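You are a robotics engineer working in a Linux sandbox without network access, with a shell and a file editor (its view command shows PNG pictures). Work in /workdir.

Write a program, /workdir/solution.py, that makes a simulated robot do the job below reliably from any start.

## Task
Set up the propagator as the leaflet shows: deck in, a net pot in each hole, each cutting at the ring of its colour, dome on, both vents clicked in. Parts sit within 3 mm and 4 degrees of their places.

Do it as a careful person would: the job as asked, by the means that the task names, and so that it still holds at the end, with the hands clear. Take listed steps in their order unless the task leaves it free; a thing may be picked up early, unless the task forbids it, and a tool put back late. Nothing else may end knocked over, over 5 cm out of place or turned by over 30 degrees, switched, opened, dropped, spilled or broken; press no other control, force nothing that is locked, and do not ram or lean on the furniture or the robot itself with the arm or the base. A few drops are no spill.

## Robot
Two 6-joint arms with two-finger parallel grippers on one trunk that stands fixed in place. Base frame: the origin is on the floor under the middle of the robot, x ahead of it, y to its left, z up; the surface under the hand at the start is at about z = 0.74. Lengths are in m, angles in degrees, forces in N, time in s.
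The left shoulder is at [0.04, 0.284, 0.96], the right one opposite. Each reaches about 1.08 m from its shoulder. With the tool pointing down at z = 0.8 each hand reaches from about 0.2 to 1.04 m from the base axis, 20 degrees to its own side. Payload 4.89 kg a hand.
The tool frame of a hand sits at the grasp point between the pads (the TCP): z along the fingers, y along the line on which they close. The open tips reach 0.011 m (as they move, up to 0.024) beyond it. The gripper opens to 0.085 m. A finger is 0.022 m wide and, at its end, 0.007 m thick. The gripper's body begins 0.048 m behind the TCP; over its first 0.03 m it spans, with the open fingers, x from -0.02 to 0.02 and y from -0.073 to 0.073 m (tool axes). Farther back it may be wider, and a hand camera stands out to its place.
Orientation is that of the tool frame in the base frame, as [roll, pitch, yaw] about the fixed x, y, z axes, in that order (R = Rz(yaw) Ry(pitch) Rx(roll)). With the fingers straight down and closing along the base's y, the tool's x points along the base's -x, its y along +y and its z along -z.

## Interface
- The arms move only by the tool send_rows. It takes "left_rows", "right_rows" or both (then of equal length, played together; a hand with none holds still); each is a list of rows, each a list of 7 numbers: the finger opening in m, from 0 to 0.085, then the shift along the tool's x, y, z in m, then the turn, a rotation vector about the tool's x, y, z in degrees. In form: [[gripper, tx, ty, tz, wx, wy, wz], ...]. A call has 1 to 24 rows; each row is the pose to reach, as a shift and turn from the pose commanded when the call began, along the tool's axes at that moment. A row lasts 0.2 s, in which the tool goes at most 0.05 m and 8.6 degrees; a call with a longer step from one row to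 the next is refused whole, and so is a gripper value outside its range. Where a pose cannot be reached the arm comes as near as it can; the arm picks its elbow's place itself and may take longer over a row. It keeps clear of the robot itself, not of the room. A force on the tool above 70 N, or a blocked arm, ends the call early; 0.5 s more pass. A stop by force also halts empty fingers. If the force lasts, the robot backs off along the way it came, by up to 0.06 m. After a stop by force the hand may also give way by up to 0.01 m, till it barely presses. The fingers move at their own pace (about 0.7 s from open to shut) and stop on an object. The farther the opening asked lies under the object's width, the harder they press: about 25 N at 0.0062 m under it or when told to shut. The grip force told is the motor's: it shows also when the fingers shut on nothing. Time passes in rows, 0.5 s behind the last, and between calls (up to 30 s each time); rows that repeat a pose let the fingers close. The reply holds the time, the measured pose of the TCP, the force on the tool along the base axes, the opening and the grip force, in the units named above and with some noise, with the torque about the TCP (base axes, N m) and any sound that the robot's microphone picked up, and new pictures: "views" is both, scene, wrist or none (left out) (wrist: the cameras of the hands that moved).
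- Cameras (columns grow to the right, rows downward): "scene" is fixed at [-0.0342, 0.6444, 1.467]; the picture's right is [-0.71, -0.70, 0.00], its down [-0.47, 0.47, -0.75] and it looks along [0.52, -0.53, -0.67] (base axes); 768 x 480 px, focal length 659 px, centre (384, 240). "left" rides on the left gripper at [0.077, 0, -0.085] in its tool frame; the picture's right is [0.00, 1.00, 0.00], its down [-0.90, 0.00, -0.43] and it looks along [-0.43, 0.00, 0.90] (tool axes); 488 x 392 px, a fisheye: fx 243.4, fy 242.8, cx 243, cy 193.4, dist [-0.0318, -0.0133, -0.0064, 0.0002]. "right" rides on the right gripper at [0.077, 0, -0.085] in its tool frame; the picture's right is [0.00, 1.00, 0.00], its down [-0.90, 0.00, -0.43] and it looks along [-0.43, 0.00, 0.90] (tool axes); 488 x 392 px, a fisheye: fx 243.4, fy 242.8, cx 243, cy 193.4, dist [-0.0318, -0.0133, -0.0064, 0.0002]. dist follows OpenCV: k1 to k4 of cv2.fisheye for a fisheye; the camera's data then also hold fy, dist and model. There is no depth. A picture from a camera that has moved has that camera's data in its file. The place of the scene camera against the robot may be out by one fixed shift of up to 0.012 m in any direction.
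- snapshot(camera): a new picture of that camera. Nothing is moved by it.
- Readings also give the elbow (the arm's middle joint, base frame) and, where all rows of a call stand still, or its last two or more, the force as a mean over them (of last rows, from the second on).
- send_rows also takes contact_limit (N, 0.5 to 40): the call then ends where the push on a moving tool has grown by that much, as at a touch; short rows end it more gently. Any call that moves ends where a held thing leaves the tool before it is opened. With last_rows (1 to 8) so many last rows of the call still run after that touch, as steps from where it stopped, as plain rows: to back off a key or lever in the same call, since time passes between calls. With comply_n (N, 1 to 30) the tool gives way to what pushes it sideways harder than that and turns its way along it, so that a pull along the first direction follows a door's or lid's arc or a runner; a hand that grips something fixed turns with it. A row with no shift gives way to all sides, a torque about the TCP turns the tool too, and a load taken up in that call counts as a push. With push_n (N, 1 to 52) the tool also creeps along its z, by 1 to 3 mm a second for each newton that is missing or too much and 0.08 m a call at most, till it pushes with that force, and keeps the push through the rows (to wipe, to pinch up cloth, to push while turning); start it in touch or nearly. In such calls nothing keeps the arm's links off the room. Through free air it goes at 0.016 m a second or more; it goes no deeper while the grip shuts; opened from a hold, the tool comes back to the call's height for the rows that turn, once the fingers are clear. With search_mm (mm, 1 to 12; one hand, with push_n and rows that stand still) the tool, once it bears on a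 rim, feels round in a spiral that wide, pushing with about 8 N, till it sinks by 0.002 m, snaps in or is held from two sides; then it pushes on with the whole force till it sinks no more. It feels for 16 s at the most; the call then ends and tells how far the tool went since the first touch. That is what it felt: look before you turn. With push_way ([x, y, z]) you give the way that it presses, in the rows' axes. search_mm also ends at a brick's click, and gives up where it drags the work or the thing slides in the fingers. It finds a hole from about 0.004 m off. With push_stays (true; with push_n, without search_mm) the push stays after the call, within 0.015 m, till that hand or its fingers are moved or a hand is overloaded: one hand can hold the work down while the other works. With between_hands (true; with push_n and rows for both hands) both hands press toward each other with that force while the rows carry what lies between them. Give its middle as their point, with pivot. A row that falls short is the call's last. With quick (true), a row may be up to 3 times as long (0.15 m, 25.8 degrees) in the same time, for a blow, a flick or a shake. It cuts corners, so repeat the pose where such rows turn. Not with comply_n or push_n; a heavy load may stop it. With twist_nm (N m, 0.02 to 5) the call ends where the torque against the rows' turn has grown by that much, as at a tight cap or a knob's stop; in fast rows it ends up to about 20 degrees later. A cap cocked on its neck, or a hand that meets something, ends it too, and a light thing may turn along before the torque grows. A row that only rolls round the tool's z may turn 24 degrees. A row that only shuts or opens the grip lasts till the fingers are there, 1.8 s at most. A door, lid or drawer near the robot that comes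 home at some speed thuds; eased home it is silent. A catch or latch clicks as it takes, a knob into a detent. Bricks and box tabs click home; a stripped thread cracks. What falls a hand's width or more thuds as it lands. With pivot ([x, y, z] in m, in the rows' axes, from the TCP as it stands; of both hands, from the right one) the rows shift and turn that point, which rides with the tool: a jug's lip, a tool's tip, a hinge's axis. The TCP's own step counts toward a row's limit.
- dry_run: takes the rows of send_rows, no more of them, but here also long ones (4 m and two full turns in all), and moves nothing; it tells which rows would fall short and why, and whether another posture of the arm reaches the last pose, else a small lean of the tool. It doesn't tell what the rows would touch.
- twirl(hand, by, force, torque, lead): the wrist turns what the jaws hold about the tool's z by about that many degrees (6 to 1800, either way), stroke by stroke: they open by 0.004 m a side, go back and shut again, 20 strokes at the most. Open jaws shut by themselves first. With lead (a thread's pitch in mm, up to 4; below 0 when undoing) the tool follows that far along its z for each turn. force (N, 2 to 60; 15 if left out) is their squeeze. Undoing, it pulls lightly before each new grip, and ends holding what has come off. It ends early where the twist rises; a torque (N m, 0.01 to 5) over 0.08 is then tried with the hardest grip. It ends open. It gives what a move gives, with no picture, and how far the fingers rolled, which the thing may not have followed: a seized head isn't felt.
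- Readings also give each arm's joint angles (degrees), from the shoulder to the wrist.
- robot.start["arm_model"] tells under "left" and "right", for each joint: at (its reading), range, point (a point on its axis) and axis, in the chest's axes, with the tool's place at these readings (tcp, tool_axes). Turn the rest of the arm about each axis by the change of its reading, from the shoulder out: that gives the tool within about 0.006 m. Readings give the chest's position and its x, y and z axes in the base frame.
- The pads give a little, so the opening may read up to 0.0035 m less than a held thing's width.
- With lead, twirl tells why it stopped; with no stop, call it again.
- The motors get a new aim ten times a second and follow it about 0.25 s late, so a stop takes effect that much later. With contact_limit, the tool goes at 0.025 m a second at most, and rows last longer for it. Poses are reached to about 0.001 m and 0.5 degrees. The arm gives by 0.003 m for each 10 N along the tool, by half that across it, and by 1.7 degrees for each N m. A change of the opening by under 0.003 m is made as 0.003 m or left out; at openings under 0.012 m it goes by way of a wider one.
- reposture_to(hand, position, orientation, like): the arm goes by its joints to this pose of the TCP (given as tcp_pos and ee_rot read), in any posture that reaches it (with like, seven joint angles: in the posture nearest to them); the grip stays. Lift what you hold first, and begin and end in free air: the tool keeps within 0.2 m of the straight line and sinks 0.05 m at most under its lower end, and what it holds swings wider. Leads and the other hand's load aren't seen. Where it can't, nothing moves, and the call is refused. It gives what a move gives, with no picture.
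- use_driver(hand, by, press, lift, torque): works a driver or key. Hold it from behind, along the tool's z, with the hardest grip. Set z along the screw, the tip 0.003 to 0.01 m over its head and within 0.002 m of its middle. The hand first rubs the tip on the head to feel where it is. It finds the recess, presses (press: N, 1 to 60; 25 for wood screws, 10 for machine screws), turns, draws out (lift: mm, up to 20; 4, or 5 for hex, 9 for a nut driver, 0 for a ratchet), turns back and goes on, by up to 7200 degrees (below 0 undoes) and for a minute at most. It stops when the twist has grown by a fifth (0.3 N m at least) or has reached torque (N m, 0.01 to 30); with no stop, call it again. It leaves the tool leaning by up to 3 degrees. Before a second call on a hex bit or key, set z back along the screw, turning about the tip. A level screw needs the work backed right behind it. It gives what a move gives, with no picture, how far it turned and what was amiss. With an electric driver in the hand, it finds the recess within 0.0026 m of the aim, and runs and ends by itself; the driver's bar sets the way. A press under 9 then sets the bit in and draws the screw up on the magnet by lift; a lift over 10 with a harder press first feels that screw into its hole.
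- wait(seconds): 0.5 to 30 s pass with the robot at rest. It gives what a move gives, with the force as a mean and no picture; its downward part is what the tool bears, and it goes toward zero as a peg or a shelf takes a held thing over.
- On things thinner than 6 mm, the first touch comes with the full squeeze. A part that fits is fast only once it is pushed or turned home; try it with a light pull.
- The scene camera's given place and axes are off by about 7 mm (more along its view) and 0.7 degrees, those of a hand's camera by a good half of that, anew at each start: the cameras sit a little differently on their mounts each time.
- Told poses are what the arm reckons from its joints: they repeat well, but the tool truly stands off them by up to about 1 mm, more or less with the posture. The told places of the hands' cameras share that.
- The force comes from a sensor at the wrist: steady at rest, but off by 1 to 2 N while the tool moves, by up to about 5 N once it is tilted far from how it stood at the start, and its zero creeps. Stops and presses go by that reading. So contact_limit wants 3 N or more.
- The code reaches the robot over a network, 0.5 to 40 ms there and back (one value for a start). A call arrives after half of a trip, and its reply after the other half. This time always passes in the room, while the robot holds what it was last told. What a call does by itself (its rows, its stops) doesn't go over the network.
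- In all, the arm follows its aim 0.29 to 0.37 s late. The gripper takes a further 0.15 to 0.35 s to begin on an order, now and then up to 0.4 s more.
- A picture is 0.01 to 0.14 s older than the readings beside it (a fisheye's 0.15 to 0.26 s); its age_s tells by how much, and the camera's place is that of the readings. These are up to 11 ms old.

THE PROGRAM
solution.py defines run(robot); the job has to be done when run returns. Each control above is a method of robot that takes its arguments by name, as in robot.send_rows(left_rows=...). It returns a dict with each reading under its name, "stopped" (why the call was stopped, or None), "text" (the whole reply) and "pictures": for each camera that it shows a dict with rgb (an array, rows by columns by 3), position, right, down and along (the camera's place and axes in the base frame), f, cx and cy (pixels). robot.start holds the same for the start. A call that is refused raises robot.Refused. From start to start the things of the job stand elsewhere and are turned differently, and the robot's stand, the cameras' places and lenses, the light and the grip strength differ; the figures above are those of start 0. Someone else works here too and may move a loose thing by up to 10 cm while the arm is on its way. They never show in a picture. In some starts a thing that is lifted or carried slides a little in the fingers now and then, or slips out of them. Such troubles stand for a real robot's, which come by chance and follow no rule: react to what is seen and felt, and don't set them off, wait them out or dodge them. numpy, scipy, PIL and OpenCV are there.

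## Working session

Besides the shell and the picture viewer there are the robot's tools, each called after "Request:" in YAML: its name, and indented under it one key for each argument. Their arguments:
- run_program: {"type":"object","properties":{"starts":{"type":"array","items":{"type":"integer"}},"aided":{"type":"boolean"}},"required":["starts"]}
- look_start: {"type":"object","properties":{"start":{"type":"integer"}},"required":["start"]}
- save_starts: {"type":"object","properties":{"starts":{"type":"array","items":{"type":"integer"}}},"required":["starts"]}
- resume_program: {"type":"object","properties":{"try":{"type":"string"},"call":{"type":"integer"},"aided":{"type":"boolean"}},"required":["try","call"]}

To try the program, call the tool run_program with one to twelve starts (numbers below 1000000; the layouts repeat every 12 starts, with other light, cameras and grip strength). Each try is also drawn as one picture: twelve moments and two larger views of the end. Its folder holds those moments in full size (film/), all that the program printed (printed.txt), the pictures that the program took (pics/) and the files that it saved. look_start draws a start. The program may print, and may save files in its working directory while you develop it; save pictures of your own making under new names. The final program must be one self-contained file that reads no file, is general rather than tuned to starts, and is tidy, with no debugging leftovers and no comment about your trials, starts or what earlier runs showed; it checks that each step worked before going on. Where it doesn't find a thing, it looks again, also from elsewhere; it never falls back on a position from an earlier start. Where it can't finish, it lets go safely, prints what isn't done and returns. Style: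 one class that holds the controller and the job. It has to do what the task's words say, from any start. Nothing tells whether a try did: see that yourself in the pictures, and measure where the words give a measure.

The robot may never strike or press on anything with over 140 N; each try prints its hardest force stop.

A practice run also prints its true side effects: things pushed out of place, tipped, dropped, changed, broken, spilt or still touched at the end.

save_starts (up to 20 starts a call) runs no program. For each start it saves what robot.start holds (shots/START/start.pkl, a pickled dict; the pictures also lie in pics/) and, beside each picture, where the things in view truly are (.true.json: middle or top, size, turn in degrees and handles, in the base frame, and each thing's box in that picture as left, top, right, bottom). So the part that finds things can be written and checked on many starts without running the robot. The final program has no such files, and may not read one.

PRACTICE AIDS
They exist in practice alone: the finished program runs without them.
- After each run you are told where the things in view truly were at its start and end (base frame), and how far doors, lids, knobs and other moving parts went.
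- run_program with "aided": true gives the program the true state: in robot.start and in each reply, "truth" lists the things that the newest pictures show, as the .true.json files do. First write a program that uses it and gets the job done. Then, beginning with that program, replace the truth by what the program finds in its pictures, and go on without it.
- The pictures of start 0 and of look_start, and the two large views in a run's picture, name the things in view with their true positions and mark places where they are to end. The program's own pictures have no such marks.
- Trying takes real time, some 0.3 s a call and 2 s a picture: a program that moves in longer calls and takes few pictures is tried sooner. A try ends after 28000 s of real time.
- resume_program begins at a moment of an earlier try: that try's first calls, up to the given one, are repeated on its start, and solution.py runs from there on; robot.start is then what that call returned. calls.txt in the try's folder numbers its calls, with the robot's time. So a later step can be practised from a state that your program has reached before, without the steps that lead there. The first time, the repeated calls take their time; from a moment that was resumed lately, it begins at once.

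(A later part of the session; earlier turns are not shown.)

```bash
cd /workdir; sed -n 560,880p solution.py
```

```text
class Trouble(Exception):
    """A step went wrong; it may be tried again."""


class Propagator:
    """The controller and the job."""

    def __init__(self, robot):
        self.robot, self.reading = robot, robot.start
        self.hand = None                   # the working hand; the other one waits aside
        self.opening = {hand: OPEN for hand in SIDES}
        self.offset, self.tint = {}, {}    # of each camera
        self.board = 0.745                 # the height of the board, until it is measured
        self.centre = np.array([0.6, 0.0])  # of the work: where the base was first seen
        self.big = {}                      # base, deck and dome
        self.assembled = {"base"}          # those of them that are in their places
        self.loose = []                    # small parts that are not in their places
        self.seated = {}                   # the others by kind and hole, in the frame of deck or dome
        self.surveys = {}                  # the views of each side, while they are up to date
        self.searches = []                 # where else to look for a part that is missing
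        self.held = None                   # the part in the hand, in the tool's frame
        self.taken = None                  # that part where it is to be put back
        self.homes = {}                    # where deck and dome last stood on the board
        self.dropped = None                # which of them has fallen and not been found again
        self.blocked = []                  # tool poses at which a grasp has failed
        self.heard = ""                    # the sounds since this was last cleared
        self.checked = False               # whether the finished work has been looked over

    # ------------------------------------------------------------ moving

    def pose(self):
        """The place and the axes of the working hand's tool."""
        return (np.array(self.reading[self.hand + "_tcp_pos"], float),
                Rotation.from_euler("xyz", self.reading[self.hand + "_ee_rot"], degrees=True).as_matrix())

    def width(self):
        return self.reading[self.hand + "_gripper_width"]

    def load(self):
        """The force on the tool, and its torque about the foot of the held part."""
        force = np.array(self.reading[self.hand + "_wrist_force"], float)
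        return np.array([force, self.reading[self.hand + "_torque"] - np.cross(self.pose()[1] @ self.held.p, force)])

    def links(self, model, joints):
        """Points on the joints' axes, those axes, and the tool's pose, at these joint angles."""
        R, shift = np.eye(3), np.array(self.reading["chest position"], float)
        points, axes = [], []
        for angle, zero, point, axis in zip(joints, model["at"], model["point"], model["axis"]):
            points.append(R @ point + shift)
            axes.append(R @ axis)
            R = R @ about(np.radians(angle - zero) * np.array(axis))
            shift = points[-1] - R @ point
        return np.array(points), np.array(axes), R @ model["tcp"] + shift, R @ np.array(model["tool_axes"]).T

    def reaches(self, p, R, hand=None):
        """Whether the arm gets to a tool pose inside its joints' ranges, with its wrist above the parts."""
        model = self.robot.start["arm_model"][hand or self.hand]
        joints, (low, high) = np.array(model["at"], float), np.array(model["range"], float).T
        yaw, tilt, roll = angles(R @ DOWN)
        for share in (0.25, 0.5, 0.75) + (1.0,) * 12:
            points, axes, at, facing = self.links(model, joints)
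            goal = turn(yaw * share, tilt * share, roll) @ DOWN
            error = np.r_[p - at, 0.3 * cv2.Rodrigues(goal @ facing.T)[0].ravel()]
            if share == 1.0 and np.linalg.norm(error) < 0.001:
                inside = (low == high) | ((joints > low + 22) & (joints < high - 3))
                return inside.all() and 35 < joints[5] < 145 and points[3:6, 2].min() > self.board + 0.19
            J = np.hstack([np.cross(axes, at - points), 0.3 * axes]).T
            step = np.degrees(J.T @ np.linalg.solve(J @ J.T + 1e-4 * np.eye(6), error))
            joints += step * min(1.0, 45 / (np.abs(step).max() + 1e-9))
        return False

    def send(self, rows, **options):
        self.reading = self.robot.send_rows(**{self.hand + "_rows": np.asarray(rows, float).tolist()}, **options)
        self.heard += str(self.reading.get("heard") or "")
        return self.reading["stopped"]

    def move(self, p, R=None, step=0.04, **options):
        """Goes straight to a pose, never turning the wrist through its end; tells why it stopped, if it did."""
        R = self.pose()[1] if R is None else R
        while True:
            here, facing = self.pose()
            first, last = angles(facing @ DOWN), angles(R @ DOWN)
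            count = int(max(np.linalg.norm(p - here) / step, np.linalg.norm(last - first) / 7.5)) + 1
            shares = np.arange(1, count + 1) / count
            turns = [facing.T @ turn(*(first + (last - first) * share)) @ DOWN for share in shares]
            rows = np.c_[np.full(count, self.opening[self.hand]), np.outer(shares, (p - here) @ facing),
                         Rotation.from_matrix(turns).as_rotvec(degrees=True)]
            if count <= 24:
                return self.send(rows, **options)
            stopped = self.send(rows[:20], **options)
            if stopped or np.linalg.norm(self.pose()[0] - here - (p - here) * shares[19]) > 0.02:
                return stopped or "a pose is out of reach"

    def go(self, p, R=None, **options):
        """A move that has to arrive."""
        stopped = self.move(p, R, **options)
        if not stopped and np.linalg.norm(self.pose()[0] - p) > 0.004:  # it began against a load
            stopped = self.move(p, R, **options)
        if stopped or np.linalg.norm(self.pose()[0] - p) > 0.008:
            raise Trouble(stopped or "a pose is out of reach")

    def lower(self, p, R, slack=0.002):
        """Comes down to a pose, slowly at the end; tells whether it got there before it touched anything."""
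        if self.pose()[0][2] < p[2] + 0.025 or not self.move(p + 0.016 * UP, R, contact_limit=4):
            self.move(p, R, step=0.002, contact_limit=4)
        return self.pose()[0][2] < p[2] + slack

    def grip(self, opening):
        self.opening[self.hand] = opening
        self.send([[opening, 0, 0, 0, 0, 0, 0]])

    def things(self, but=None):
        """Every part whose place is known."""
        seated = [outer(part, self.big[HOLDERS[kind]].p, self.big[HOLDERS[kind]].R)
                  for (kind, _), part in self.seated.items() if kind != "pot" and HOLDERS[kind] in self.big]
        return [part for part in [*self.big.values(), *self.loose, *seated] if part is not but]

    def headroom(self, p, R):
        """The height of the TCP at which the hand and its load pass over everything on the way to a pose."""
        here, facing = self.pose()
        body = hand_corners(self.opening[self.hand]).reshape(-1, 3)
        body = np.vstack([body, skin(self.held)]) if self.held else body
        first, last = angles(facing @ DOWN), angles(R @ DOWN)
        body = np.vstack([body @ (turn(*(first + (last - first) * share)) @ DOWN).T for share in (0, 0.5, 1)])
        points, way = np.vstack([skin(*self.things()), np.r_[here[:2], self.board]]), (p - here)[:2]
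        share = np.clip((points - here)[:, :2] @ way / (way @ way + 1e-9), 0, 1)
        beside = np.linalg.norm((points - here)[:, :2] - np.outer(share, way), axis=1)
        order = np.argsort(beside)
        highest = np.maximum.accumulate(points[order, 2])
        tops = np.interp(np.hypot(body[:, 0], body[:, 1]) + 0.025, beside[order], highest)
        least = 0.23 if self.dropped else 0.125 if not self.held else 0.065 if self.hand in self.surveys else 0.11
        return float((np.maximum(tops, self.board + least) - body[:, 2]).max() + 0.015)

    def travel(self, p, R):
        """Goes up and across to above a pose, or to it if it is high enough."""
        (here, facing), height = self.pose(), self.headroom(p, R)
        if here[2] < height - 0.004:
            self.go(np.r_[here[:2], height], facing)
        self.go(np.r_[p[:2], max(p[2], height)], R)

    def park(self):
        """Takes the working hand, open, up and out to its own side."""
        self.opening[self.hand] = OPEN
        self.travel(np.array([0.45, 0.5 * SIDES[self.hand], self.board + 0.33]), tool(0))

    def use(self, hand):
        """Makes a hand the working one; calibrates its camera the first time."""
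        if hand != self.hand:
            self.hand = OTHER[hand]
            self.park()
            self.hand = hand
        if hand not in self.offset:
            self.calibrate()

    def use_for(self, p):
        """Takes a hand that reaches a place: the one of that side, unless the working one is near enough."""
        hands = [self.hand, OTHER[self.hand]][::-1 if (p[1] - self.centre[1]) * SIDES[self.hand] < -0.13 else 1]
        self.use(next((hand for hand in hands if self.reaches(p + 0.03 * UP, tool(0), hand)), hands[0]))

    # ------------------------------------------------------------ looking

    def picture(self, load=False):
        """A view from the resting hand. It leaves out the fingers and, unless wanted, their load."""
        self.send([[self.opening[self.hand], 0, 0, 0, 0, 0, 0]], views="wrist")
        view, (p, R) = new_view(self.reading["pictures"][self.hand]), self.pose()
        mount(view, self.offset.get(self.hand, np.zeros(6)))
        for box in hand_corners(self.width())[:16]:
            hide(view, box @ R.T + p)
        if self.hand not in self.tint:
            self.tint[self.hand] = board_tint(view, patch(*np.array(
                [(0.42, -0.4, 0), (0.66, -0.4, 0), (0.66, 0.4, 0), (0.42, 0.4, 0)]) + self.board * UP, count=50))
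        balance(view, self.tint[self.hand])
        if self.held and not load:
            self.hide_load(view)
        return view

    def hide_load(self, view):
        part = outer(self.held, *self.pose())
        hide(view, placed(part, SHAPES["dome"].pieces[0][1]) if part.kind == "dome" else skin(part), 2)

    def look(self, target, distance, yaw=0.0, tilt=15.0):
        """A view of a point, in a list; the list is empty where the arm can't get to take one."""
        start, R0 = self.robot.start, Rotation.from_euler("xyz", self.robot.start[self.hand + "_ee_rot"], degrees=True)
        camera = start["pictures"][self.hand]
        aim = R0.inv().apply(np.array(camera["position"]) + distance * np.array(camera["along"])
                             - start[self.hand + "_tcp_pos"])
        for share in (1.0, 0.7, 0.4, 0.0):
            R = tool(yaw * share, tilt * share)
            if self.reaches(target - R @ aim, R):
                self.opening[self.hand] = self.opening[self.hand] if self.held else OPEN
                self.travel(target - R @ aim, R)
                return [self.picture()]
        return []

    def overview(self, x=0.56, y=0.15):
        """A view of the bench from high up; y counts towards the working hand's side."""
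        return self.look(np.array([x, y * SIDES[self.hand], self.board]), 0.43, 0, 15)

    def spot(self, views, kind, near=None, askew=False):
        """The best place of a big part in these views: on the board, in the base or, if wanted, askew; or None."""
        area = ((0.25, -0.7), (0.9, 0.7)) if near is None else (near[:2] - 0.2, near[:2] + 0.2)
        guesses = [altered(guess, sunk=0.012 if kind == "dome" and rise else -1) for rise in {0.0, SEATS[kind]}
                   for guess in search(views, kind, area, self.board + rise, 0.5)[:3]]
        if kind == "base":                 # a deck in it hides its green floor
            guesses += [altered(guess, kind=kind, p=guess.p - SEATS["deck"] * UP)
                        for guess in search(views, "deck", area, self.board + SEATS["deck"], 0.5)[:1]]
        if kind == "dome":                 # the base is as green as the handle, but lower
            guesses = [guess for guess in guesses
                       if guess.p[2] > self.board or apart(guess.p, self.big["base"].p) > 0.1]
        if kind in self.big:
            guesses.append(self.big[kind])
        shift, swing = (0.02, 0.02, 0.01 if len(views) > 1 else 0.003), (1, 1, 10) if kind == "base" else (4, 4, 10)
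        fits = [fit(views, guess, shift, swing, reaches=(12, 10, 7, 5, 3, 2, 2)) for guess in guesses]
        if askew and all(part.share < 0.65 for part in fits):
            fits += leaning(views, kind, area, self.board)
        return max((part for part in fits if part.share > 0.3), key=lambda part: part.share, default=None)

    def locate(self, kind):
        """Measures a big part from two sides, where it was last seen or wherever it now is."""
        found, askew = self.big.get(kind), kind != "base"
        for place in (None, (0.56, 0.15), (0.5, 0.38), (0.66, -0.05), (0.42, 0.1), (0.56, -0.25)):
            if place:
                views = self.overview(*place)
                found = self.spot(views, kind, None, askew) if views else None
            for _ in range(2):
                if found:
                    if not self.held:
                        self.use_for(found.p)
                    target = placed(found, SHAPES[kind].middle * UP)
                    distance = 0.2 if kind == "dome" else 0.25
                    views = self.look(target, distance, 0, 10) + self.look(target, distance, -80 * SIDES[self.hand], 15)
                    found = self.spot(views, kind, target, askew) if len(views) > 1 else None
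                    if found and found.share > 0.5 and apart(placed(found, SHAPES[kind].middle * UP), target) < 0.04:
                        self.dropped = None if kind == self.dropped else self.dropped
                        return self.note(self.levelled(views, found))
        raise Trouble(f"the {kind} is not to be seen")

    def levelled(self, views, part):
        """A big part that stands about flat on the board or in the base, measured anew as standing just so."""
        for rise in (0.0, SEATS[part.kind]):
            if lean(part.R) < FLAT and abs(part.p[2] - self.board - rise) < 0.004:
                yaw, swing = angles(part.R)[0], 2.0
                if rise and abs(off := wrap(yaw - angles(self.big["base"].R)[0], 180)) < 2.5:
                    yaw, swing = yaw - off, 0.25
                part = altered(part, p=np.r_[part.p[:2], self.board + rise], R=turn(yaw))
                return fit(views, part, (0.003, 0.003, 0.0001), (0.02, 0.02, swing), reaches=(4, 3, 2, 2))
        return part

    def note(self, part):
        """Keeps a big part's new place. What is assembled with it has moved with it."""
        old = self.big.get(part.kind)
        if part.kind != "deck" and old and old.R[:, 0] @ part.R[:, 0] < 0:
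            part.R = part.R @ turn(180)
        if part.kind in self.assembled and old and apart(old.p, part.p) > 0.005 and abs(old.p[2] - part.p[2]) < 0.004:
            for kind in self.assembled:
                self.big[kind] = outer(inner(self.big[kind], old.p, old.R), part.p, part.R)
        self.big[part.kind] = part
        return part

    def in_base(self, kind, leeway=1.0):
        """Whether the deck or the dome was last seen in its place."""
        part = inner(self.big[kind], self.big["base"].p, self.big["base"].R)
        off = apart(part.p, [0, 0]), part.p[2] - SEATS[kind], wrap(angles(part.R)[0], 180), lean(part.R)
        return (np.abs(off) < leeway * np.array([0.006, 0.004, 4, FLAT])).all()

    def calibrate(self):
        """Finds how the camera sits on the hand, and the board's height, from the deck's rings seen from five sides."""
        stops = ((80, 25, 0.26), (40, -15, 0.28), (0, 15, 0.3), (-40, 30, 0.26), (-100, 0, 0.26))
        for place in ((0.56, 0.15), (0.5, 0.35), (0.64, 0.0), (0.45, -0.1)):
            views = self.overview(*place)
            deck = self.spot(views, "deck") if views else None
            views = [view for yaw, tilt, distance in stops if deck
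                     for view in self.look(deck.p, distance, yaw * SIDES[self.hand], tilt)]
            if len(views) > 3:
                offset = np.zeros(6)
                deck = fit(views, deck, 0.02, (2, 2, 10), reaches=(9, 8, 6, 4, 3, 2, 2), offset=offset)
                if deck.share > 0.7:
                    if not self.offset:
                        self.board = deck.p[2] - SEATS["deck"] * (deck.p[2] > self.board + SEATS["deck"] / 2)
                    self.offset[self.hand] = offset
                    return self.note(deck)
        raise Trouble("the deck is not to be seen")

    def survey(self, hand, wide=False):
        """Finds the loose parts on the bench, on one hand's side."""
        self.use(hand)
        side = SIDES[hand]
        stops = [(-0.15, 0.0), (0.0, 0.13), (-0.15, 0.17), (-0.15, 0.33), (0.0, 0.32), (-0.08, 0.47)]
        if wide:
            stops = [(0.03, 0.0), (-0.2, -0.04), (-0.08, 0.1), (-0.24, 0.14), (0.06, 0.22), (-0.1, 0.27), (-0.24, 0.34),
                     (0.04, 0.45), (-0.16, 0.5), (-0.05, 0.6)]
        views = [view for x, y in stops
                 for view in self.look(np.r_[self.centre + [x, side * y], self.board], 0.3, 0, 12 if x < -0.1 else 22)]
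        low, high = sorted(self.centre[1] + side * np.array([-0.2, 0.75]))
        found = []
        for kind in sorted({kind for kind, index in PLACES if (kind, index) not in self.seated}):
            for guess in search(views, kind, ((0.22, low), (self.centre[0] + 0.25, high)), self.board, 0.42):
                part = None if self.covers("base", guess.p) else identify(views, guess)
                if part and self.on_bench(part, views) and self.is_new(part, found):
                    found.append(part)
        seen_anew = [part for part in self.loose if not wide and 0 < side * (part.p[1] - self.centre[1]) + 0.03]
        self.loose = found + [part for part in self.loose if all(part is not other for other in seen_anew)
                              and self.is_new(part, found)]
        self.surveys[hand] = views
        if "dome" not in self.assembled:
            dome = self.spot(views, "dome")
            if dome and dome.share > 0.5 and apart(dome.p, self.big.get("dome", self.big["base"]).p) > 0.01:
                self.big["dome"] = dome

    def covers(self, kind, p):
        """Whether a place is within a big part's footprint."""
        return (np.abs((p - self.big[kind].p) @ self.big[kind].R)[:2] < [0.1, 0.07]).all()

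    def on_bench(self, part, views):
        """Whether a part that was seen rests on the table, the board or a stand. An upright one is set straight."""
        rise = skin(part)[:, 2].min() - self.board
        if not -BOARD - 0.007 < rise < STAND + 0.004:
            return False
        if lean(part.R) < 10:
            x, y, _ = placed(part, SHAPES[part.kind].middle * UP)
            on_board = rise > -0.55 * BOARD or shown(views, "board", circle(0.035, self.board, x, y)).mean() > 0.65
```

```bash
cd /workdir; cat runs/027_start116/printed.txt; ls runs/027_start116; ls runs/027_start116/pics | wc -l; cat runs/027_start111/printed.txt; cat dev/job.py dev/off.py
```

```text
vent 2: the fingers did not close on the vent
vent 2: the fingers did not close on the vent
vent 2: the fingers did not close on the vent
vent 2: the fingers did not close on the vent
vent 2: the fingers did not close on the vent
vent 2: the fingers did not close on the vent
The propagator is set up.
calls.txt
film
film.png
pics
printed.txt
solution.py
352
the pot for purple ring 2: a pose is out of reach
The propagator is set up.
from off import *
exec(open('/workdir/dev/p3_job.py').read())
class Fake:
    Refused=RuntimeError
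    def __init__(s,st): s.start=st
def mk(r,hand):
    c=Propagator(Fake(r.L[0][2])); c.hand=hand; c.board=r.board; return c
"""offline loader: execs the parts"""
import pickle, sys, time
from data import *
exec(''.join(open('/workdir/dev/'+f).read() for f in ('p1_geom.py','p2a_parts.py','p2b_sight.py')))
np.set_printoptions(linewidth=220,suppress=True)
GRID=np.stack([*np.meshgrid(np.linspace(.42,.66,25),np.linspace(-.4,.4,80)),np.full((80,25),.745)],-1)
def mkview(hand,pic,e,off,tint=None):
    v=new_view(pic); mount(v,off)
    p=np.array(e[hand+'_tcp_pos']); R=Rotation.from_euler('xyz',e[hand+'_ee_rot'],degrees=True).as_matrix()
    for box in hand_corners(e[hand+'_gripper_width'])[:16]: hide(v,box@R.T+p)
    v.tint=board_tint(v,GRID) if tint is None else tint
    balance(v,v.tint); v.raw=pic['rgb']; return v
def overlay(v,parts,scale=3,half=40,centre=None,reach=2):
    c=project(v,placed(parts[0],SHAPES[parts[0].kind].middle*UP)) if centre is None else np.array(centre,float)
    M=np.array([[scale,0,scale*(half-c[0])],[0,scale,scale*(half-c[1])]])
    im=cv2.warpAffine(np.clip(v.rgb*200*(0.6+0.4*v.seen[...,None]),0,255).astype(np.uint8),M,(int(2*half*scale),)*2,flags=cv2.INTER_CUBIC)
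    def dot(u,col):
        u=M[:,:2]@u+M[:,2]; cv2.circle(im,(int(u[0]*16),int(u[1]*16)),14,col,-1,cv2.LINE_AA,4)
    for part in parts:
        P,n,o=edges(v,part,reach); uv=project(v,placed(part,P))
        for u,a,b in zip(uv,n,o): dot(u,(0,255,0) if abs(b)<0.9 else (255,0,0))
        if part.kind=='cutting':
            for u in project(v,placed(part,LEAVES)): dot(u,(0,200,255))
    return im
def nomview(hand,pic,off,width=.085,tint=None):
    C=np.array([pic['right'],pic['down'],pic['along']]).T; N=np.array([[0,1,0],[-.9,0,-.433],[-.433,0,.9]]).T
    u,_,vt=np.linalg.svd(C@N.T); R=u@vt; p=np.array(pic['position'])-R@[.077,0,-.085]
    e={hand+'_tcp_pos':p,hand+'_ee_rot':Rotation.from_matrix(R).as_euler('xyz',degrees=True),hand+'_gripper_width':width}
    return mkview(hand,rd(pic),e,off,tint)
import re
class Run:
    """views of a logged run by harness call number"""
    def __init__(s,name):
        s.L=load(name); s.dir=glob.glob('/workdir/runs/'+name+'*')[0]; s.off={}; s.tint={}
        for m in re.finditer(r'\[(\d+)\] calibrate\(\).* off \[(.*)\] board (\S+)',open(s.dir+'/dbg.txt').read()):
            n=int(m[1]); h=list(s.L[n][2]['pictures'])[0]; s.off[h]=np.array(eval(m[2]))/1000; s.board=float(m[3])
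        s.shots=[i for i,(n,k,e) in enumerate(s.L) if n=='send_rows' and e.get('pictures')]
    def hand(s,i): return list(s.L[i][2]['pictures'])[0]
    def view(s,i):
        h=s.hand(i); e=s.L[i][2]
        if h not in s.tint:
            j=next(j for j in s.shots if s.hand(j)==h); s.tint[h]=mkview(h,rd(s.L[j][2]['pictures'][h]),s.L[j][2],np.zeros(6)).tint
        v=mkview(h,rd(e['pictures'][h]),e,s.off.get(h,np.zeros(6)),s.tint[h])
        v.tcp=np.array(e[h+'_tcp_pos']); v.tool=Rotation.from_euler('xyz',e[h+'_ee_rot'],degrees=True).as_matrix(); return v
    def views(s,a,b): return [s.view(i) for i in s.shots if a<=i<=b]
    def truth(s,i,word=''): 
        while not s.L[i][2].get('truth'): i-=1
        return [t for t in s.L[i][2]['truth'] if word in t['name']]
def img(v): return np.clip(v.rgb*200,0,255)
```

```bash
cd /workdir; sed -n 921,1415p solution.py
```

```text
        for guess in search(views, kind, (middle[:2] - 0.12, middle[:2] + 0.12), level, 0.42):
            part = identify(views, guess) if self.covers(holder, guess.p) else None
            if part and (holder, kind) == ("deck", "pot") and veils(views, part, placed(self.big["deck"], BARE)) < 0.5:
                continue                   # it is the dark of the holes
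            if part and placed(part, SHAPES[kind].middle * UP)[2] > level - 0.003 and self.is_new(part, self.loose):
                self.loose.append(altered(part, score=1.0))

    def seat(self, kind, index):
        """A small part as it is to sit in a hole of the deck or the dome."""
        hole = VENT_HOLES[index] if kind == "vent" else HOLES[index][1]
        foot = placed(self.big[HOLDERS[kind]], hole - SUNK[kind] * UP)
        return Record(kind=kind, p=foot, R=np.eye(3), sunk=SUNK[kind] - 0.003)

    def follow(self, kind, view):
        """Brings a big part's place up to date from one more view; tells whether it is still about there."""
        part = fit([view], self.big[kind], (0.004, 0.004, 0.0003), (0.05, 0.05, 0.3 if kind == "dome" else 3))
        if part.share < 0.45 or apart(part.p, self.big[kind].p) > 0.008:
            return False
        self.note(part)
        return True

    def sits(self, kind, index, views, least=0.5):
        """Whether a small part is seen to sit in its hole."""
        seat = self.seat(kind, index)
        part = fit(views, seat, (0.002, 0.002, 0.0005 if len(views) < 2 else 0.003), 1.5, reaches=(4, 3, 2, 2))
        if kind == "pot":                  # an empty hole is as dark as a pot, but not out to the flange's edge
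            flange, ring = (brightness(views, placed(part, circle(radius, 0.038))) for radius in (0.0205, 0.025))
            part.share *= flange < 0.75 * ring
        off = np.linalg.norm(placed(part, seat.sunk * UP) - placed(seat, seat.sunk * UP))
        return part.share > least and off < 0.0035

    # ------------------------------------------------------------ planning

    def room(self, p, R, openings, points):
        """The least gap round the hand on its way down to a pose, up to 12 mm; -1 if it may not be there at all."""
        corners = hand_corners(openings[0])[4:].reshape(-1, 3) @ R.T + p
        floor = np.where(corners[:, 0] < BEAM[0], BEAM[1], self.board + 0.008)
        behind = corners[np.abs(corners[:, 1] - self.centre[1]) < 0.25] - [self.centre[0] + 0.13, 0, self.board]
        in_leaflet = lean(R @ DOWN) > 10 and (behind[:, 0] > 0.4 * behind[:, 2]).any()
        if (corners[:, 2] < floor).any() or in_leaflet:
            return -1.0
        local = (np.vstack([points - rise * UP for rise in (0, 0.015, 0.03, 0.05)]) - p) @ R
        local = local[(np.abs(local[:, :2]) < [0.115, 0.09]).all(1) & (local[:, 2] < 0.04)]
        spoilt = any(apart(p, q) < 0.015 and np.trace(R.T @ Q) > 2.85 for q, Q in self.blocked)
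        return min([0.012] + [gap(local, hand_bars(opening)) for opening in openings]) - 0.015 * spoilt

    def grasp(self, part, R):
        """The tool pose that takes a part with these tool axes, with the tips above what the part rests on.

        Where tilted pads would hardly reach the part, they take it with their lower corners.
        """
        grip, slope = GRIPS[part.kind], abs(R[2, 0])
        touch = placed(part, grip.z * UP)
        spare = touch[2] - skin(part)[:, 2].min() - 0.0025 - 0.011 * slope
        shift = 0.007 if spare < 0.002 and slope > 0.1 else 0.0
        depth = min(grip.depth, (spare + shift * slope) / abs(R[2, 2]))
        return touch - R[:, 2] * (tips(grip.width) - depth) + R[:, 0] * shift * np.sign(R[2, 0]), R

    def grasps(self, part, least=-0.012):
        """The tool axes with which a part can be taken, leaving at least that much room; the best come first."""
        grip, spin, tipped = GRIPS[part.kind], angles(part.R)[0], lean(part.R)
        points = skin(*self.things(but=part))
        if part.kind in SEATS:
            ways = [(part.R @ turn(half, off) @ DOWN, abs(off) * 2e-4) for half in (0, 180)
                    for off in ((0,) if tipped < 10 else (0, -20, 20))]
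        elif tipped < 10 and part.kind == "cutting":                   # the knuckles have to pass the leaves
            ways = [(tool(spin + half + off), abs(off - 5) * 2e-4) for half in (0, 180) for off in range(-23, 34, 7)]
        elif tipped < 10:
            ways = [(tool(yaw, tilt), abs(tilt) * 2e-4) for yaw in range(-100, 101, 10) for tilt in (0, -20, 20)]
        elif tipped > 160:                                             # taken with the camera low, it can be turned far
            ways = [(tool(yaw, tilt), tilt * 1e-4) for yaw in range(-100, 101, 10) for tilt in (-45, -38, -20, 0)]
        else:
            heading, best = np.degrees(np.arctan2(part.R[1, 2], part.R[0, 2])), min(tipped, 45)
            ways = [(tool(heading + half, -tilt if half else tilt), (best - tilt) * 1e-4)
                    for half in (0, 180) for tilt in np.linspace(0, best, 7)]
            points = np.vstack([points, skin(part)]) if part.kind == "cutting" else points
            points = points[np.linalg.norm(points - placed(part, 0.021 * UP), axis=1) > 0.03]
        rated = []
        for R, cost in ways:
            p = self.grasp(part, R)[0]
            room = self.room(p, R, (grip.wide, grip.width), points)
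            if room > least and self.reaches(p, R):
                rated.append((3 * min(room, 0.004) + room / 3 - cost - max(abs(angles(R @ DOWN)[0]) - 60, 0) * 4e-5, R))
        return [R for _, R in sorted(rated, key=lambda way: -way[0])]

    def holding(self, held, place, yaw, tipped=0.0):
        """The tool pose that brings a held round part to a place, upright or tipped by so much."""
        axis = DOWN @ held.R[:, 2]
        own = np.degrees(np.arctan2(axis[0], axis[2]))
        R = tool(yaw, min(wrap(tipped - own), wrap(-tipped - own), key=abs))
        return place - R @ held.p, R

    def free_places(self):
        """Bare places on the board on the working hand's side, the roomiest first."""
        grid = np.array([[*self.centre + [x, y * SIDES[self.hand]], self.board]
                         for x in np.arange(-0.18, 0.05, 0.025) for y in np.arange(0.1, 0.38, 0.025)])
        disc = stack((0.008, 0), (0.018, 0), (0.028, 0), (0.038, 0))
        bare = shown(self.surveys[self.hand], "board", grid[:, None] + disc, 2).mean(1)
        room = np.linalg.norm(grid[:, None, :2] - skin(*self.things())[::3, :2], axis=2).min(1)
        merit = np.minimum(room, 0.12) - 0.5 * (1 - bare)
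        return [grid[index] for index in np.argsort(-merit)[:14] if room[index] > 0.04]

    def way_down(self, held, places, tipped):
        """A tool pose that sets a held part down at one of these places, tipped by so much; or None."""
        points, rated, openings = skin(*self.things()), [], (GRIPS[held.kind].wide,)
        for rank, place in enumerate(places):
            for yaw in range(-120, 121, 30):
                p, R = self.holding(held, place, yaw, tipped)
                part = outer(held, p, R)
                p = p + place - np.r_[placed(part, SHAPES[held.kind].middle * UP)[:2], skin(part)[:, 2].min()]
                room = self.room(p, R, openings, points) if lean(R @ DOWN) < 62 else -1
                if tipped > 45:            # it has to be taken again, from its top
                    again = tool(np.degrees(np.arctan2(part.R[1, 2], part.R[0, 2])), 35)
                    room = min(room, self.room(*self.grasp(outer(held, p, R), again), openings, points))
                rated.append((room - 1e-4 * rank - 1e-5 * abs(yaw) + 0.003 * part.R[0, 2], room, p, R))
        return next(((p, R) for _, room, p, R in sorted(rated, key=lambda way: -way[0])
                     if room > 0.005 and self.reaches(p, R) and self.reaches(p + 0.12 * UP, R)), None)

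    def way_in(self, kind, index):
        """The yaw at which the held part goes into its hole, leaving room for the cuttings still to come.

        A vent goes in with the camera over the dome's handle.
        """
        openings, points, yaws = (GRIPS[kind].width + 0.008,), skin(*self.things()), range(-100, 101, 10)
        later = [other for other in range(len(HOLES))
                 if kind == "cutting" and other != index and (kind, other) not in self.seated]
        plain = inner(self.seat(kind, index), *self.grasp(self.seat(kind, index), DOWN))
        poses = [[self.holding(plain, self.seat(kind, other).p, yaw) for yaw in yaws] for other in later]
        rooms = [[self.room(*pose, openings, points) for pose in hole] for hole in poses]
        rated = []
        for yaw in yaws:
            p, R = self.holding(self.held, self.seat(kind, index).p, yaw)
            if self.reaches(p, R):
                room, leaves = self.room(p, R, openings, points), skin(outer(self.held, p, R))
                left = [max(min(before, gap((leaves - q) @ Q, hand_bars(openings[0]))) for before, (q, Q) in zip(*hole))
                        for hole in zip(rooms, poses)]
                sees = 0.05 * min(R[:2, 0] @ (self.big["dome"].p - p)[:2], 0.05) if kind == "vent" else 0
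                rated.append((min([room, *left]) + 0.3 * room + sees - 1e-5 * abs(yaw), yaw))
        if not rated:
            raise Trouble(f"the hole for the {kind} is out of reach")
        return max(rated)[1]

    # ------------------------------------------------------------ handling

    def pick(self, part, R):
        """Looks at a part once more from just above, takes it with these tool axes and lifts it."""
        grip, big = GRIPS[part.kind], part.kind in SEATS
        p, R = self.grasp(part, R)
        self.travel(p, R)
        self.opening[self.hand] = grip.wide
        above = skin(part)[:, 2].max() + 0.012 + tips(grip.wide)
        if self.move(np.r_[p[:2], min(above, self.pose()[0][2])], R, contact_limit=4):
            self.blocked.append((p, R))
            raise Trouble(f"the hand is stopped on its way to the {part.kind}")
        seen = fit([self.picture()], part, (0.002, 0.002, 0.0005), (0.1, 0.1, 2) if lean(part.R) < 10 else (2, 2, 3))
        if seen.share < (0.4 if big else 0.5) or apart(seen.p, part.p) > 0.006:
            raise Trouble(f"the {part.kind} is not where it was")
        p, R = self.grasp(seen, seen.R @ part.R.T @ R if big else R)
        self.go(np.r_[p[:2], self.pose()[0][2]], R)
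        if not self.lower(p, R, slack=0.002 if lean(part.R) < 20 else 0.007):
            self.blocked.append((p, R))
            raise Trouble(f"the hand is stopped above the {part.kind}")
        self.grip(max(grip.width - 0.009, 0.0))
        if not -0.0045 < self.width() - grip.width < 0.003:
            self.blocked.append((p, R))
            raise Trouble(f"the fingers did not close on the {part.kind}")
        if big and seen.p[2] < self.board + 0.006:
            self.homes[part.kind] = seen
        self.held, self.taken = altered(inner(seen, *self.pose()), sunk=-1), self.homes.get(part.kind, seen)
        touch = placed(self.held, grip.z * UP) * [1, 0, 1]             # the fingers have centred it
        if big:                                                        # and squared it to their pads
            spin, pitch, _ = angles(DOWN @ self.held.R)
            self.held.R = DOWN @ turn(180 * round(spin / 180), pitch)
        self.held.p = touch - self.held.R @ (grip.z * UP)
        self.loose = [other for other in self.loose if other is not part]
        self.big.pop(part.kind, None)
        self.go(self.pose()[0] + 0.03 * UP, step=0.008)

    def check_hold(self):
        """Measures how the part now sits in the fingers; gives the view, with that part hidden."""
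        view, (p, R), kind = self.picture(load=True), self.pose(), self.held.kind
        before = outer(self.held, p, R)
        measure = partial(fit, [view], before, (0.002, 0.0007, 0.004), axes=R, reaches=(9, 7, 5, 3, 2, 2))
        part = measure((0.05, 4, 0.2))
        if kind in HOLDERS:                # a small part has slid or tipped only where that is plain to see
            still = altered(before, share=fit([view], before, 0.0005, 0.05, reaches=(3, 2, 2)).share)
            part = max((still, 0.0), (measure(0.05), 0.17), (part, 0.22), key=lambda pair: pair[0].share - pair[1])[0]
        if abs(self.width() - GRIPS[kind].width) > 0.005 or part.share < 0.25:
            raise Trouble(f"the {kind} is not in the hand as it was")
        self.held = inner(part, p, R)
        self.hide_load(view)
        return view

    def release(self):
        """Opens a little and rises straight off the part."""
        part, p = outer(self.held, *self.pose()), self.pose()[0]
        self.held = None
        self.grip(GRIPS[part.kind].width + (0.02 if part.kind in ("deck", "dome") else 0.009))
        self.go(p + UP * (skin(part)[:, 2].max() + 0.015 - p[2] + tips(0)), step=0.012)
        return part

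    def set_down(self):
        """Sets the held part down on a free place, as near to upright as the wrist can bring it."""
        for _ in range(3):
            places = self.free_places()
            down = next(filter(None, (self.way_down(self.held, places, tipped) for tipped in (0, 7, 82, 180))), None)
            if not down:
                break
            self.travel(*down)
            if self.lower(down[0] - 0.001 * UP, down[1], slack=0.008):
                return self.release()
            self.blocked.append(down)
            self.check_hold()
        raise Trouble(f"there is no room to set the {self.held.kind} down")

    def make_ready(self, part):
        """Stands a part that lies or is hemmed in on a free place, or first moves a neighbour out of the way."""
        places, touch = self.free_places(), placed(part, GRIPS[part.kind].z * UP)
        near = [other for other in sorted(self.loose, key=lambda other: apart(other.p, touch))
                if other is not part and other.score > SURE and apart(other.p, touch) < 0.1]
        for chosen, least in [(part, 0.001), *((other, 0.001) for other in near), (part, -0.012)]:
            ways = self.grasps(chosen, least)[:6]
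            for R, tipped in [(R, tipped) for tipped in (0, 82, 180) for R in ways]:
                if self.way_down(inner(chosen, *self.grasp(chosen, R)), places, tipped):
                    self.pick(chosen, R)
                    self.travel(*self.pose())
                    self.check_hold()
                    return self.inspect(self.set_down())
        raise Trouble(f"the {part.kind} can't be taken")

    def inspect(self, part):
        """Takes a closer look at where a small part may be on the bench, and keeps what is found there."""
        self.use_for(part.p)
        target = placed(part, SHAPES[part.kind].middle * UP)
        views = [view for x, y in ((-0.08, 0), (0.03, 0.08), (0.03, -0.08))
                 for view in self.look(target + [x, y, 0], 0.25, 0, 20)]
        area = target[:2] - 0.06, target[:2] + 0.06
        self.loose = [other for other in self.loose if other is not part]
        for guess in search(views, part.kind, area, self.board, 0.42) if views else []:
            found = identify(views, guess)
            if found and found.score > 0.56 and self.on_bench(found, views) and self.is_new(found, self.loose):
                self.loose.append(altered(found, score=1.0))
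                return

    def wanted(self, kind, colour):
        """How many holes still want such a part."""
        return sum(place[0] == kind and name == colour and place not in self.seated for place, name in PLACES.items())

    def at_hand(self, kind, colour):
        """The loose parts of a kind. Once all green cuttings are seen, the yellower ones are the lime ones."""
        parts = [part for part in self.loose if part.kind == kind and part.score > SURE]
        greens = [part for part in parts if kind == "cutting" and part.colour != "purple"]
        limes = self.wanted("cutting", "lime")
        if len(greens) == limes + self.wanted("cutting", "marbled"):
            for rank, part in enumerate(sorted(greens, key=lambda part: -part.yellow)):
                part.colour = "lime" if rank < limes else "marbled"
        return [part for part in parts if part.colour == colour]

    def find(self, kind, colour):
        """The loose part to take next. Where one is missing, it is looked for more closely and in more places."""
        for hand in sorted(SIDES, key=lambda hand: hand != self.hand):
            if hand not in self.surveys:
                self.survey(hand)
        if "dome" not in self.big:         # the hand has to keep clear of it
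            self.locate("dome")
        while len(self.at_hand(kind, colour)) < self.wanted(kind, colour):
            doubtful = [part for part in self.loose if part.kind == kind and part.score <= SURE]
            if doubtful:
                self.inspect(max(doubtful, key=lambda part: part.score))
            elif not self.searches:
                break
            elif (place := self.searches.pop(0)) in SIDES:
                self.survey(place, wide=True)
            elif place in self.big and (place == "dome" or "dome" not in self.assembled):
                self.search_top(place, kind)
        parts, base = self.at_hand(kind, colour), self.big["base"]
        return min(parts, key=lambda part: (not self.covers("base", part.p), lean(part.R) > 20, apart(part.p, base.p)),
                   default=None)

    def put_back(self):
        """Sets down what is in the hand: where it was taken, else on a free place, else on what stops it."""
        R = self.taken.R @ self.held.R.T
        ways = [(self.taken.p - R @ self.held.p, R)]
        if self.held.kind in HOLDERS and self.hand in self.surveys:
            ways += filter(None, [self.way_down(self.held, self.free_places(), 0.0)])
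        for p, R in ways:
            self.travel(p, R)
            if self.lower(p - 0.001 * UP, R, slack=0.005):
                break
        return self.release()

    def recover(self):
        """After trouble: empties the hand, lifts it, and forgets what may have changed."""
        if self.held and abs(self.width() - GRIPS[self.held.kind].width) < 0.005:
            part = self.put_back()
        else:
            part = self.held and altered(self.taken, p=np.r_[self.pose()[0][:2], self.board])
            self.dropped = part.kind if part and part.kind in SEATS else self.dropped
            self.held = None
            self.grip(min(self.width() + 0.006, OPEN))
        if part and part.kind in SEATS:
            self.big[part.kind] = part
        self.surveys, self.searches = {}, ["deck", "dome", *SIDES]
        self.travel(*self.pose())

    # ------------------------------------------------------------ the job

    def begin(self):
        self.use("right")
        self.centre = self.locate("base").p[:2]

    def put_in_base(self, kind):
        """The deck, with its lime rings to the left, or the dome. One that has fallen on something is only put back."""
        part = self.locate(kind)
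        if self.hand not in self.surveys:
            self.survey(self.hand)
        raised = part.p[2] > self.board + 0.006
        if raised and not self.in_base(kind, 2.5) and kind in self.homes:
            self.take_towards(part, [self.homes[kind]])
            self.big[kind] = self.put_back()
            return
        if kind == "dome" and not raised and self.review() and len(self.seated) < 2 * len(HOLES):
            raise Trouble("the deck is not planted yet")
        if kind == "deck" or not raised:   # the dome hides the base
            self.locate("base")
        if not self.in_base(kind):
            base = self.big["base"]
            R = base.R @ turn(180 * (base.R[1, 0] < 0))
            goals = [altered(base, R=R @ turn(half)) for half in ((0,) if kind == "deck" else (0, 180))]
            self.lower_into_base(base.R.T @ self.take_towards(self.big[kind], goals).R)
            self.locate(kind)
        if not self.in_base(kind):
            raise Trouble(f"the {kind} does not sit in the base")
        self.assembled.add(kind)

    def take_towards(self, part, goals):
        """Picks up the deck or the dome so that the wrist can bring it to one of some poses; gives that one."""
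        self.use_for(part.p)
        ways = [(R, goal.R @ part.R.T @ R, goal) for R in self.grasps(part)[:4] for goal in goals]
        ways = [way for way in ways if self.reaches(way[2].p + 0.15 * UP, way[1])]
        if not ways:
            raise Trouble(f"the {part.kind} can't be taken")
        R, _, goal = min(ways, key=lambda way: sum(abs(angles(R @ DOWN)[0]) for R in way[:2]) + 9 * lean(way[1] @ DOWN))
        self.pick(part, R)
        return goal

    def lower_into_base(self, facing):
        """Carries the held deck or dome over the base, facing so in the base's frame, and lets it down.

        Where it is stopped, it is lifted and tried a little farther from there. A wall that it rubs shows
        in the force, and a rim that it bears on in the torque, or by tipping it in the fingers.
        """
        kind, nudge, away = self.held.kind, np.zeros(3), None

        def goal():
            R = self.big["base"].R @ facing @ self.held.R.T
            return self.big["base"].p + nudge + (SEATS[kind] - 0.001) * UP - R @ self.held.p, R

        for _ in range(6):
            p, R = goal()
            self.travel(p + 0.035 * R[:, 0] * (kind == "dome"), R)     # its clear edge shows against the board
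            view = self.check_hold()
            if kind == "dome" and not (self.follow("base", view) or self.follow("deck", view)):
                raise Trouble("the base is not where it was")
            if away is not None:
                tipped = outer(self.held, *self.pose()).R
                nudge += 0.0014 * (unit(tipped[:, 2] * [1, 1, 0]) if lean(tipped) > 1.5 else away)
            p, R = goal()
            self.go(np.r_[p[:2], self.pose()[0][2]], R)
            free = self.load()
            if self.lower(p, R, slack=0.0037):
                if kind == "deck" and not self.follow("base", self.check_hold()):
                    raise Trouble("the base is not where it was")
                self.big[kind] = altered(self.release(), sunk=0.012 if kind == "dome" else -1)
                return
            if self.pose()[0][2] > p[2] + 0.02:
                break
            self.move(np.r_[p[:2], self.pose()[0][2] - 0.0025], R)
            force, torque = self.load() - free
            away = unit(force * [1, 1, 0] + np.cross(torque, UP) / 0.08)
        raise Trouble(f"the {kind} does not go into the base")

    def fill(self, kind, index):
        """Puts a small part into its hole. One that lies or is hard to take is only made ready for the next try."""
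        part = self.find(kind, PLACES[kind, index])
        if (kind, index) in self.seated:   # it has fallen into its place
            return
        if not part:
            raise Trouble(f"no loose {kind} is to be seen")
        self.use_for(part.p)
        ways = [R for R in self.grasps(part, -0.002) if lean(R @ DOWN) < lean(part.R) + 1 < 21]
        if not ways:
            return self.make_ready(part)
        self.pick(part, ways[0])
        self.insert(kind, index)

    def insert(self, kind, index):
        """Carries the held part to its hole, lets it down, and makes sure that it sits there."""
        holder = HOLDERS[kind]
        for _ in range(2):
            yaw = self.way_in(kind, index)
            self.travel(*self.holding(self.held, self.seat(kind, index).p, yaw))
            if self.follow(holder, self.check_hold()):
                break
            self.locate(holder)
        seat = self.seat(kind, index)
        p, R = self.holding(self.held, seat.p, yaw)
        surface = seat.p[2] + SUNK[kind] + 0.003 * (kind == "cutting")
        lowest = surface + 0.001 + tips(GRIPS[kind].width) * abs(R[2, 2]) + 0.011 * abs(R[2, 0])
        if kind == "vent" and lowest > p[2] + 0.001:
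            raise Trouble("the vent is held too deep to be pushed home")
        p[2] = max(p[2], lowest)
        self.travel(p, R)
        if kind == "vent":
            self.click(p, R)
        elif not self.lower(p, R, slack=0.004):
            raise Trouble(f"the {kind} does not go into its hole")
        part = altered(self.release(), p=seat.p)
        if kind != "vent":
            view = self.picture()
            if not (self.follow(holder, view) and self.sits(kind, index, [view])):
                if not self.sits(kind, index, self.look_round(holder)):
                    raise Trouble(f"the {kind} does not sit in its hole")
        self.seated[kind, index] = inner(part, self.big[holder].p, self.big[holder].R)

    def click(self, p, R):
        """Brings the held vent into its hole, feeling for it if need be, and pushes until it is heard to click."""
        self.heard = ""
        entered = self.lower(p + 0.001 * UP, R, slack=0.003)
        for force, feel in ((16, not entered), (22, True), (28, False), (0, False)):
            if "snap" in self.heard or "click" in self.heard:
                return
            if feel:
                self.send([[self.opening[self.hand], 0, 0, 0, 0, 0, 0]] * 2, push_n=force, search_mm=5)
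            elif force:
                self.move(self.pose()[0] - 0.012 * UP, R, step=0.001, contact_limit=force)
        raise Trouble("the vent does not click")

    def check(self):
        """Looks the finished work over."""
        views = self.look_round("dome")
        if not self.in_base("dome"):
            self.assembled.remove("dome")
            raise Trouble("the dome has left its seat")
        for index in range(len(VENT_HOLES)):
            if not self.sits("vent", index, views, 0.3):
                del self.seated["vent", index]
                raise Trouble("a vent has left its hole")
        self.checked = True

    def to_do(self):
        """The steps that are not done yet, by name, in the leaflet's order."""
        steps = [("the first look", "base" in self.big, self.begin),
                 ("the deck", "deck" in self.assembled, partial(self.put_in_base, "deck"))]
        steps += [(f"the {kind} for {colour} ring {index % 2 + 1}", (kind, index) in self.seated,
                   partial(self.fill, kind, index))
                  for kind in ("pot", "cutting") for index, (colour, _) in enumerate(HOLES)]
        steps += [("the dome", "dome" in self.assembled, partial(self.put_in_base, "dome"))]
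        steps += [(f"vent {index + 1}", ("vent", index) in self.seated, partial(self.fill, "vent", index))
                  for index in range(len(VENT_HOLES))]
        steps += [("the last look", self.checked, self.check)]
        return {name: step for name, done, step in steps if not done}

    def attempt(self, name, step):
        """Runs a step; tells whether it worked, and prints why if not."""
        try:
            step()
            return True
        except (Trouble, self.robot.Refused, ValueError, LookupError, cv2.error) as trouble:
            print(f"{name}: {trouble}")
            return False

    def run(self):
        """Does the first step that is not done, until none is left or one has failed too often."""
        tries, self.searches = Counter(), ["deck", "dome", *SIDES]
        while self.to_do() and max(tries.values(), default=0) < TRIES:
            name, step = next(iter(self.to_do().items()))
            tries[name] += 1
            if not self.attempt(name, step):
                while not self.attempt("backing off", self.recover) and tries[name] < TRIES:
                    tries[name] += 1
        if self.held:
            self.attempt("letting go", self.let_go)
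        self.attempt("clearing the hand", self.park)
        print("Not done: " + ", ".join(self.to_do()) if self.to_do() else "The propagator is set up.")

    def let_go(self):
        """The last resort: lowers what is held until it rests on something, and opens."""
        p, R = self.pose()
        self.move(np.r_[p[:2], self.board], R, contact_limit=4)
        self.release()


def run(robot):
    Propagator(robot).run()
```

```bash
cd /workdir/dev; cat data.py | head -50; ls ../runs/027_start116/pics | head -60 | tr '\n' ' '; head -60 ../runs/027_start116/calls.txt
```

```text
import pickle, cv2, json, glob, os, numpy as np
def pics(run):
    """[(number, hand, picture dict)] from the pics folder"""
    out=[]
    for f in sorted(glob.glob(run+'/pics/*.json')):
        if f.endswith('.true.json'): continue
        b=os.path.basename(f)[:-5]; n,h=b.split('_')[:2]
        d=json.load(open(f)); d['file']=f[:-5]+'.png'; out.append((int(n),h,d))
    return sorted(out,key=lambda t:t[0])
def rd(d):
    if 'rgb' not in d: d['rgb']=cv2.imread(d['file'])[...,::-1].copy()
    return d
def load(path):
    """the calls of a run; pictures get their file (matched by camera place, in order)"""
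    if not path.endswith('.pkl'): path=glob.glob('/workdir/runs/'+path+'*')[0]+'/log.pkl'
    out=[]; P=pics(os.path.dirname(path)); k=0
    with open(path,'rb') as f:
        while True:
            try: name,kw,e=pickle.load(f)
            except EOFError: break
            for c,p in e.get('pictures',{}).items():
                if 'rgb' in p: p['rgb']=cv2.imdecode(p['rgb'],1)
                else:
                    m=[j for j,(n,h,d) in enumerate(P) if h==c and np.allclose(d['position'],p['position'],atol=1e-6) and d.get('age_s')==p.get('age_s')]
                    m=[j for j in m if j>=k] or m
                    if m: p['file']=P[m[0]][2]['file']; k=m[0]
            out.append((name,kw,e))
    return out
def montage(ims,cols,path,scale=1.0):
    ims=[np.asarray(i) for i in ims]; ims=[np.stack([i]*3,-1) if i.ndim==2 else i for i in ims]
    h=max(i.shape[0] for i in ims); w=max(i.shape[1] for i in ims); rows=(len(ims)+cols-1)//cols
    M=np.zeros((rows*h,cols*w,3),np.uint8)
    for k,i in enumerate(ims): M[k//cols*h:k//cols*h+i.shape[0],k%cols*w:k%cols*w+i.shape[1]]=np.clip(i,0,255)
    if scale!=1: M=cv2.resize(M,None,fx=scale,fy=scale,interpolation=cv2.INTER_AREA if scale<1 else cv2.INTER_CUBIC)
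    cv2.imwrite(path,M[...,::-1])
000_left.json 000_left.png 000_right.json 000_right.png 000_scene.json 000_scene.png 004_right.json 004_right.png 007_right.json 007_right.png 010_right.json 010_right.png 012_right.json 012_right.png 015_right.json 015_right.png 017_right.json 017_right.png 020_right.json 020_right.png 022_right.json 022_right.png 025_right.json 025_right.png 028_right.json 028_right.png 030_right.json 030_right.png 033_right.json 033_right.png 035_right.json 035_right.png 038_right.json 038_right.png 040_right.json 040_right.png 043_right.json 043_right.png 045_right.json 045_right.png 048_right.json 048_right.png 051_right.json 051_right.png 053_right.json 053_right.png 058_right.json 058_right.png 068_right.json 068_right.png 074_right.json 074_right.png 080_right.json 080_right.png 082_right.json 082_right.png 086_left.json 086_left.png 089_left.json 089_left.png 1 2.6 s send_rows
2 5.0 s send_rows
3 5.9 s send_rows
4 10.1 s send_rows
5 10.9 s send_rows
6 16.0 s send_rows
7 16.8 s send_rows
8 19.1 s send_rows
9 19.9 s send_rows
10 21.9 s send_rows
11 22.8 s send_rows
12 24.6 s send_rows
13 25.4 s send_rows
14 27.9 s send_rows
15 28.7 s send_rows
16 32.2 s send_rows
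17 33.1 s send_rows
18 36.5 s send_rows
19 37.3 s send_rows
20 40.1 s send_rows
21 40.9 s send_rows
22 44.2 s send_rows
23 45.0 s send_rows
24 47.9 s send_rows
25 48.7 s send_rows
26 52.2 s send_rows
27 53.0 s send_rows
28 54.9 s send_rows
29 55.7 s send_rows
30 57.3 s send_rows
31 58.1 s send_rows
32 59.8 s send_rows
33 60.6 s send_rows
34 63.1 s send_rows
35 64.7 s send_rows
36 67.2 s send_rows
37 68.0 s send_rows
38 74.0 s send_rows
39 75.6 s send_rows
40 78.4 s send_rows
41 79.2 s send_rows
42 85.0 s send_rows
43 89.4 s send_rows
44 90.2 s send_rows
45 91.1 s send_rows
46 92.0 s send_rows
47 94.5 s send_rows
48 96.1 s send_rows
49 97.5 s send_rows
50 98.7 s send_rows
51 100.7 s send_rows
52 101.5 s send_rows
53 102.4 s send_rows
54 105.2 s send_rows
55 107.7 s send_rows
56 108.5 s send_rows
57 109.7 s send_rows
58 110.9 s send_rows
59 112.5 s send_rows
60 115.8 s send_rows
```

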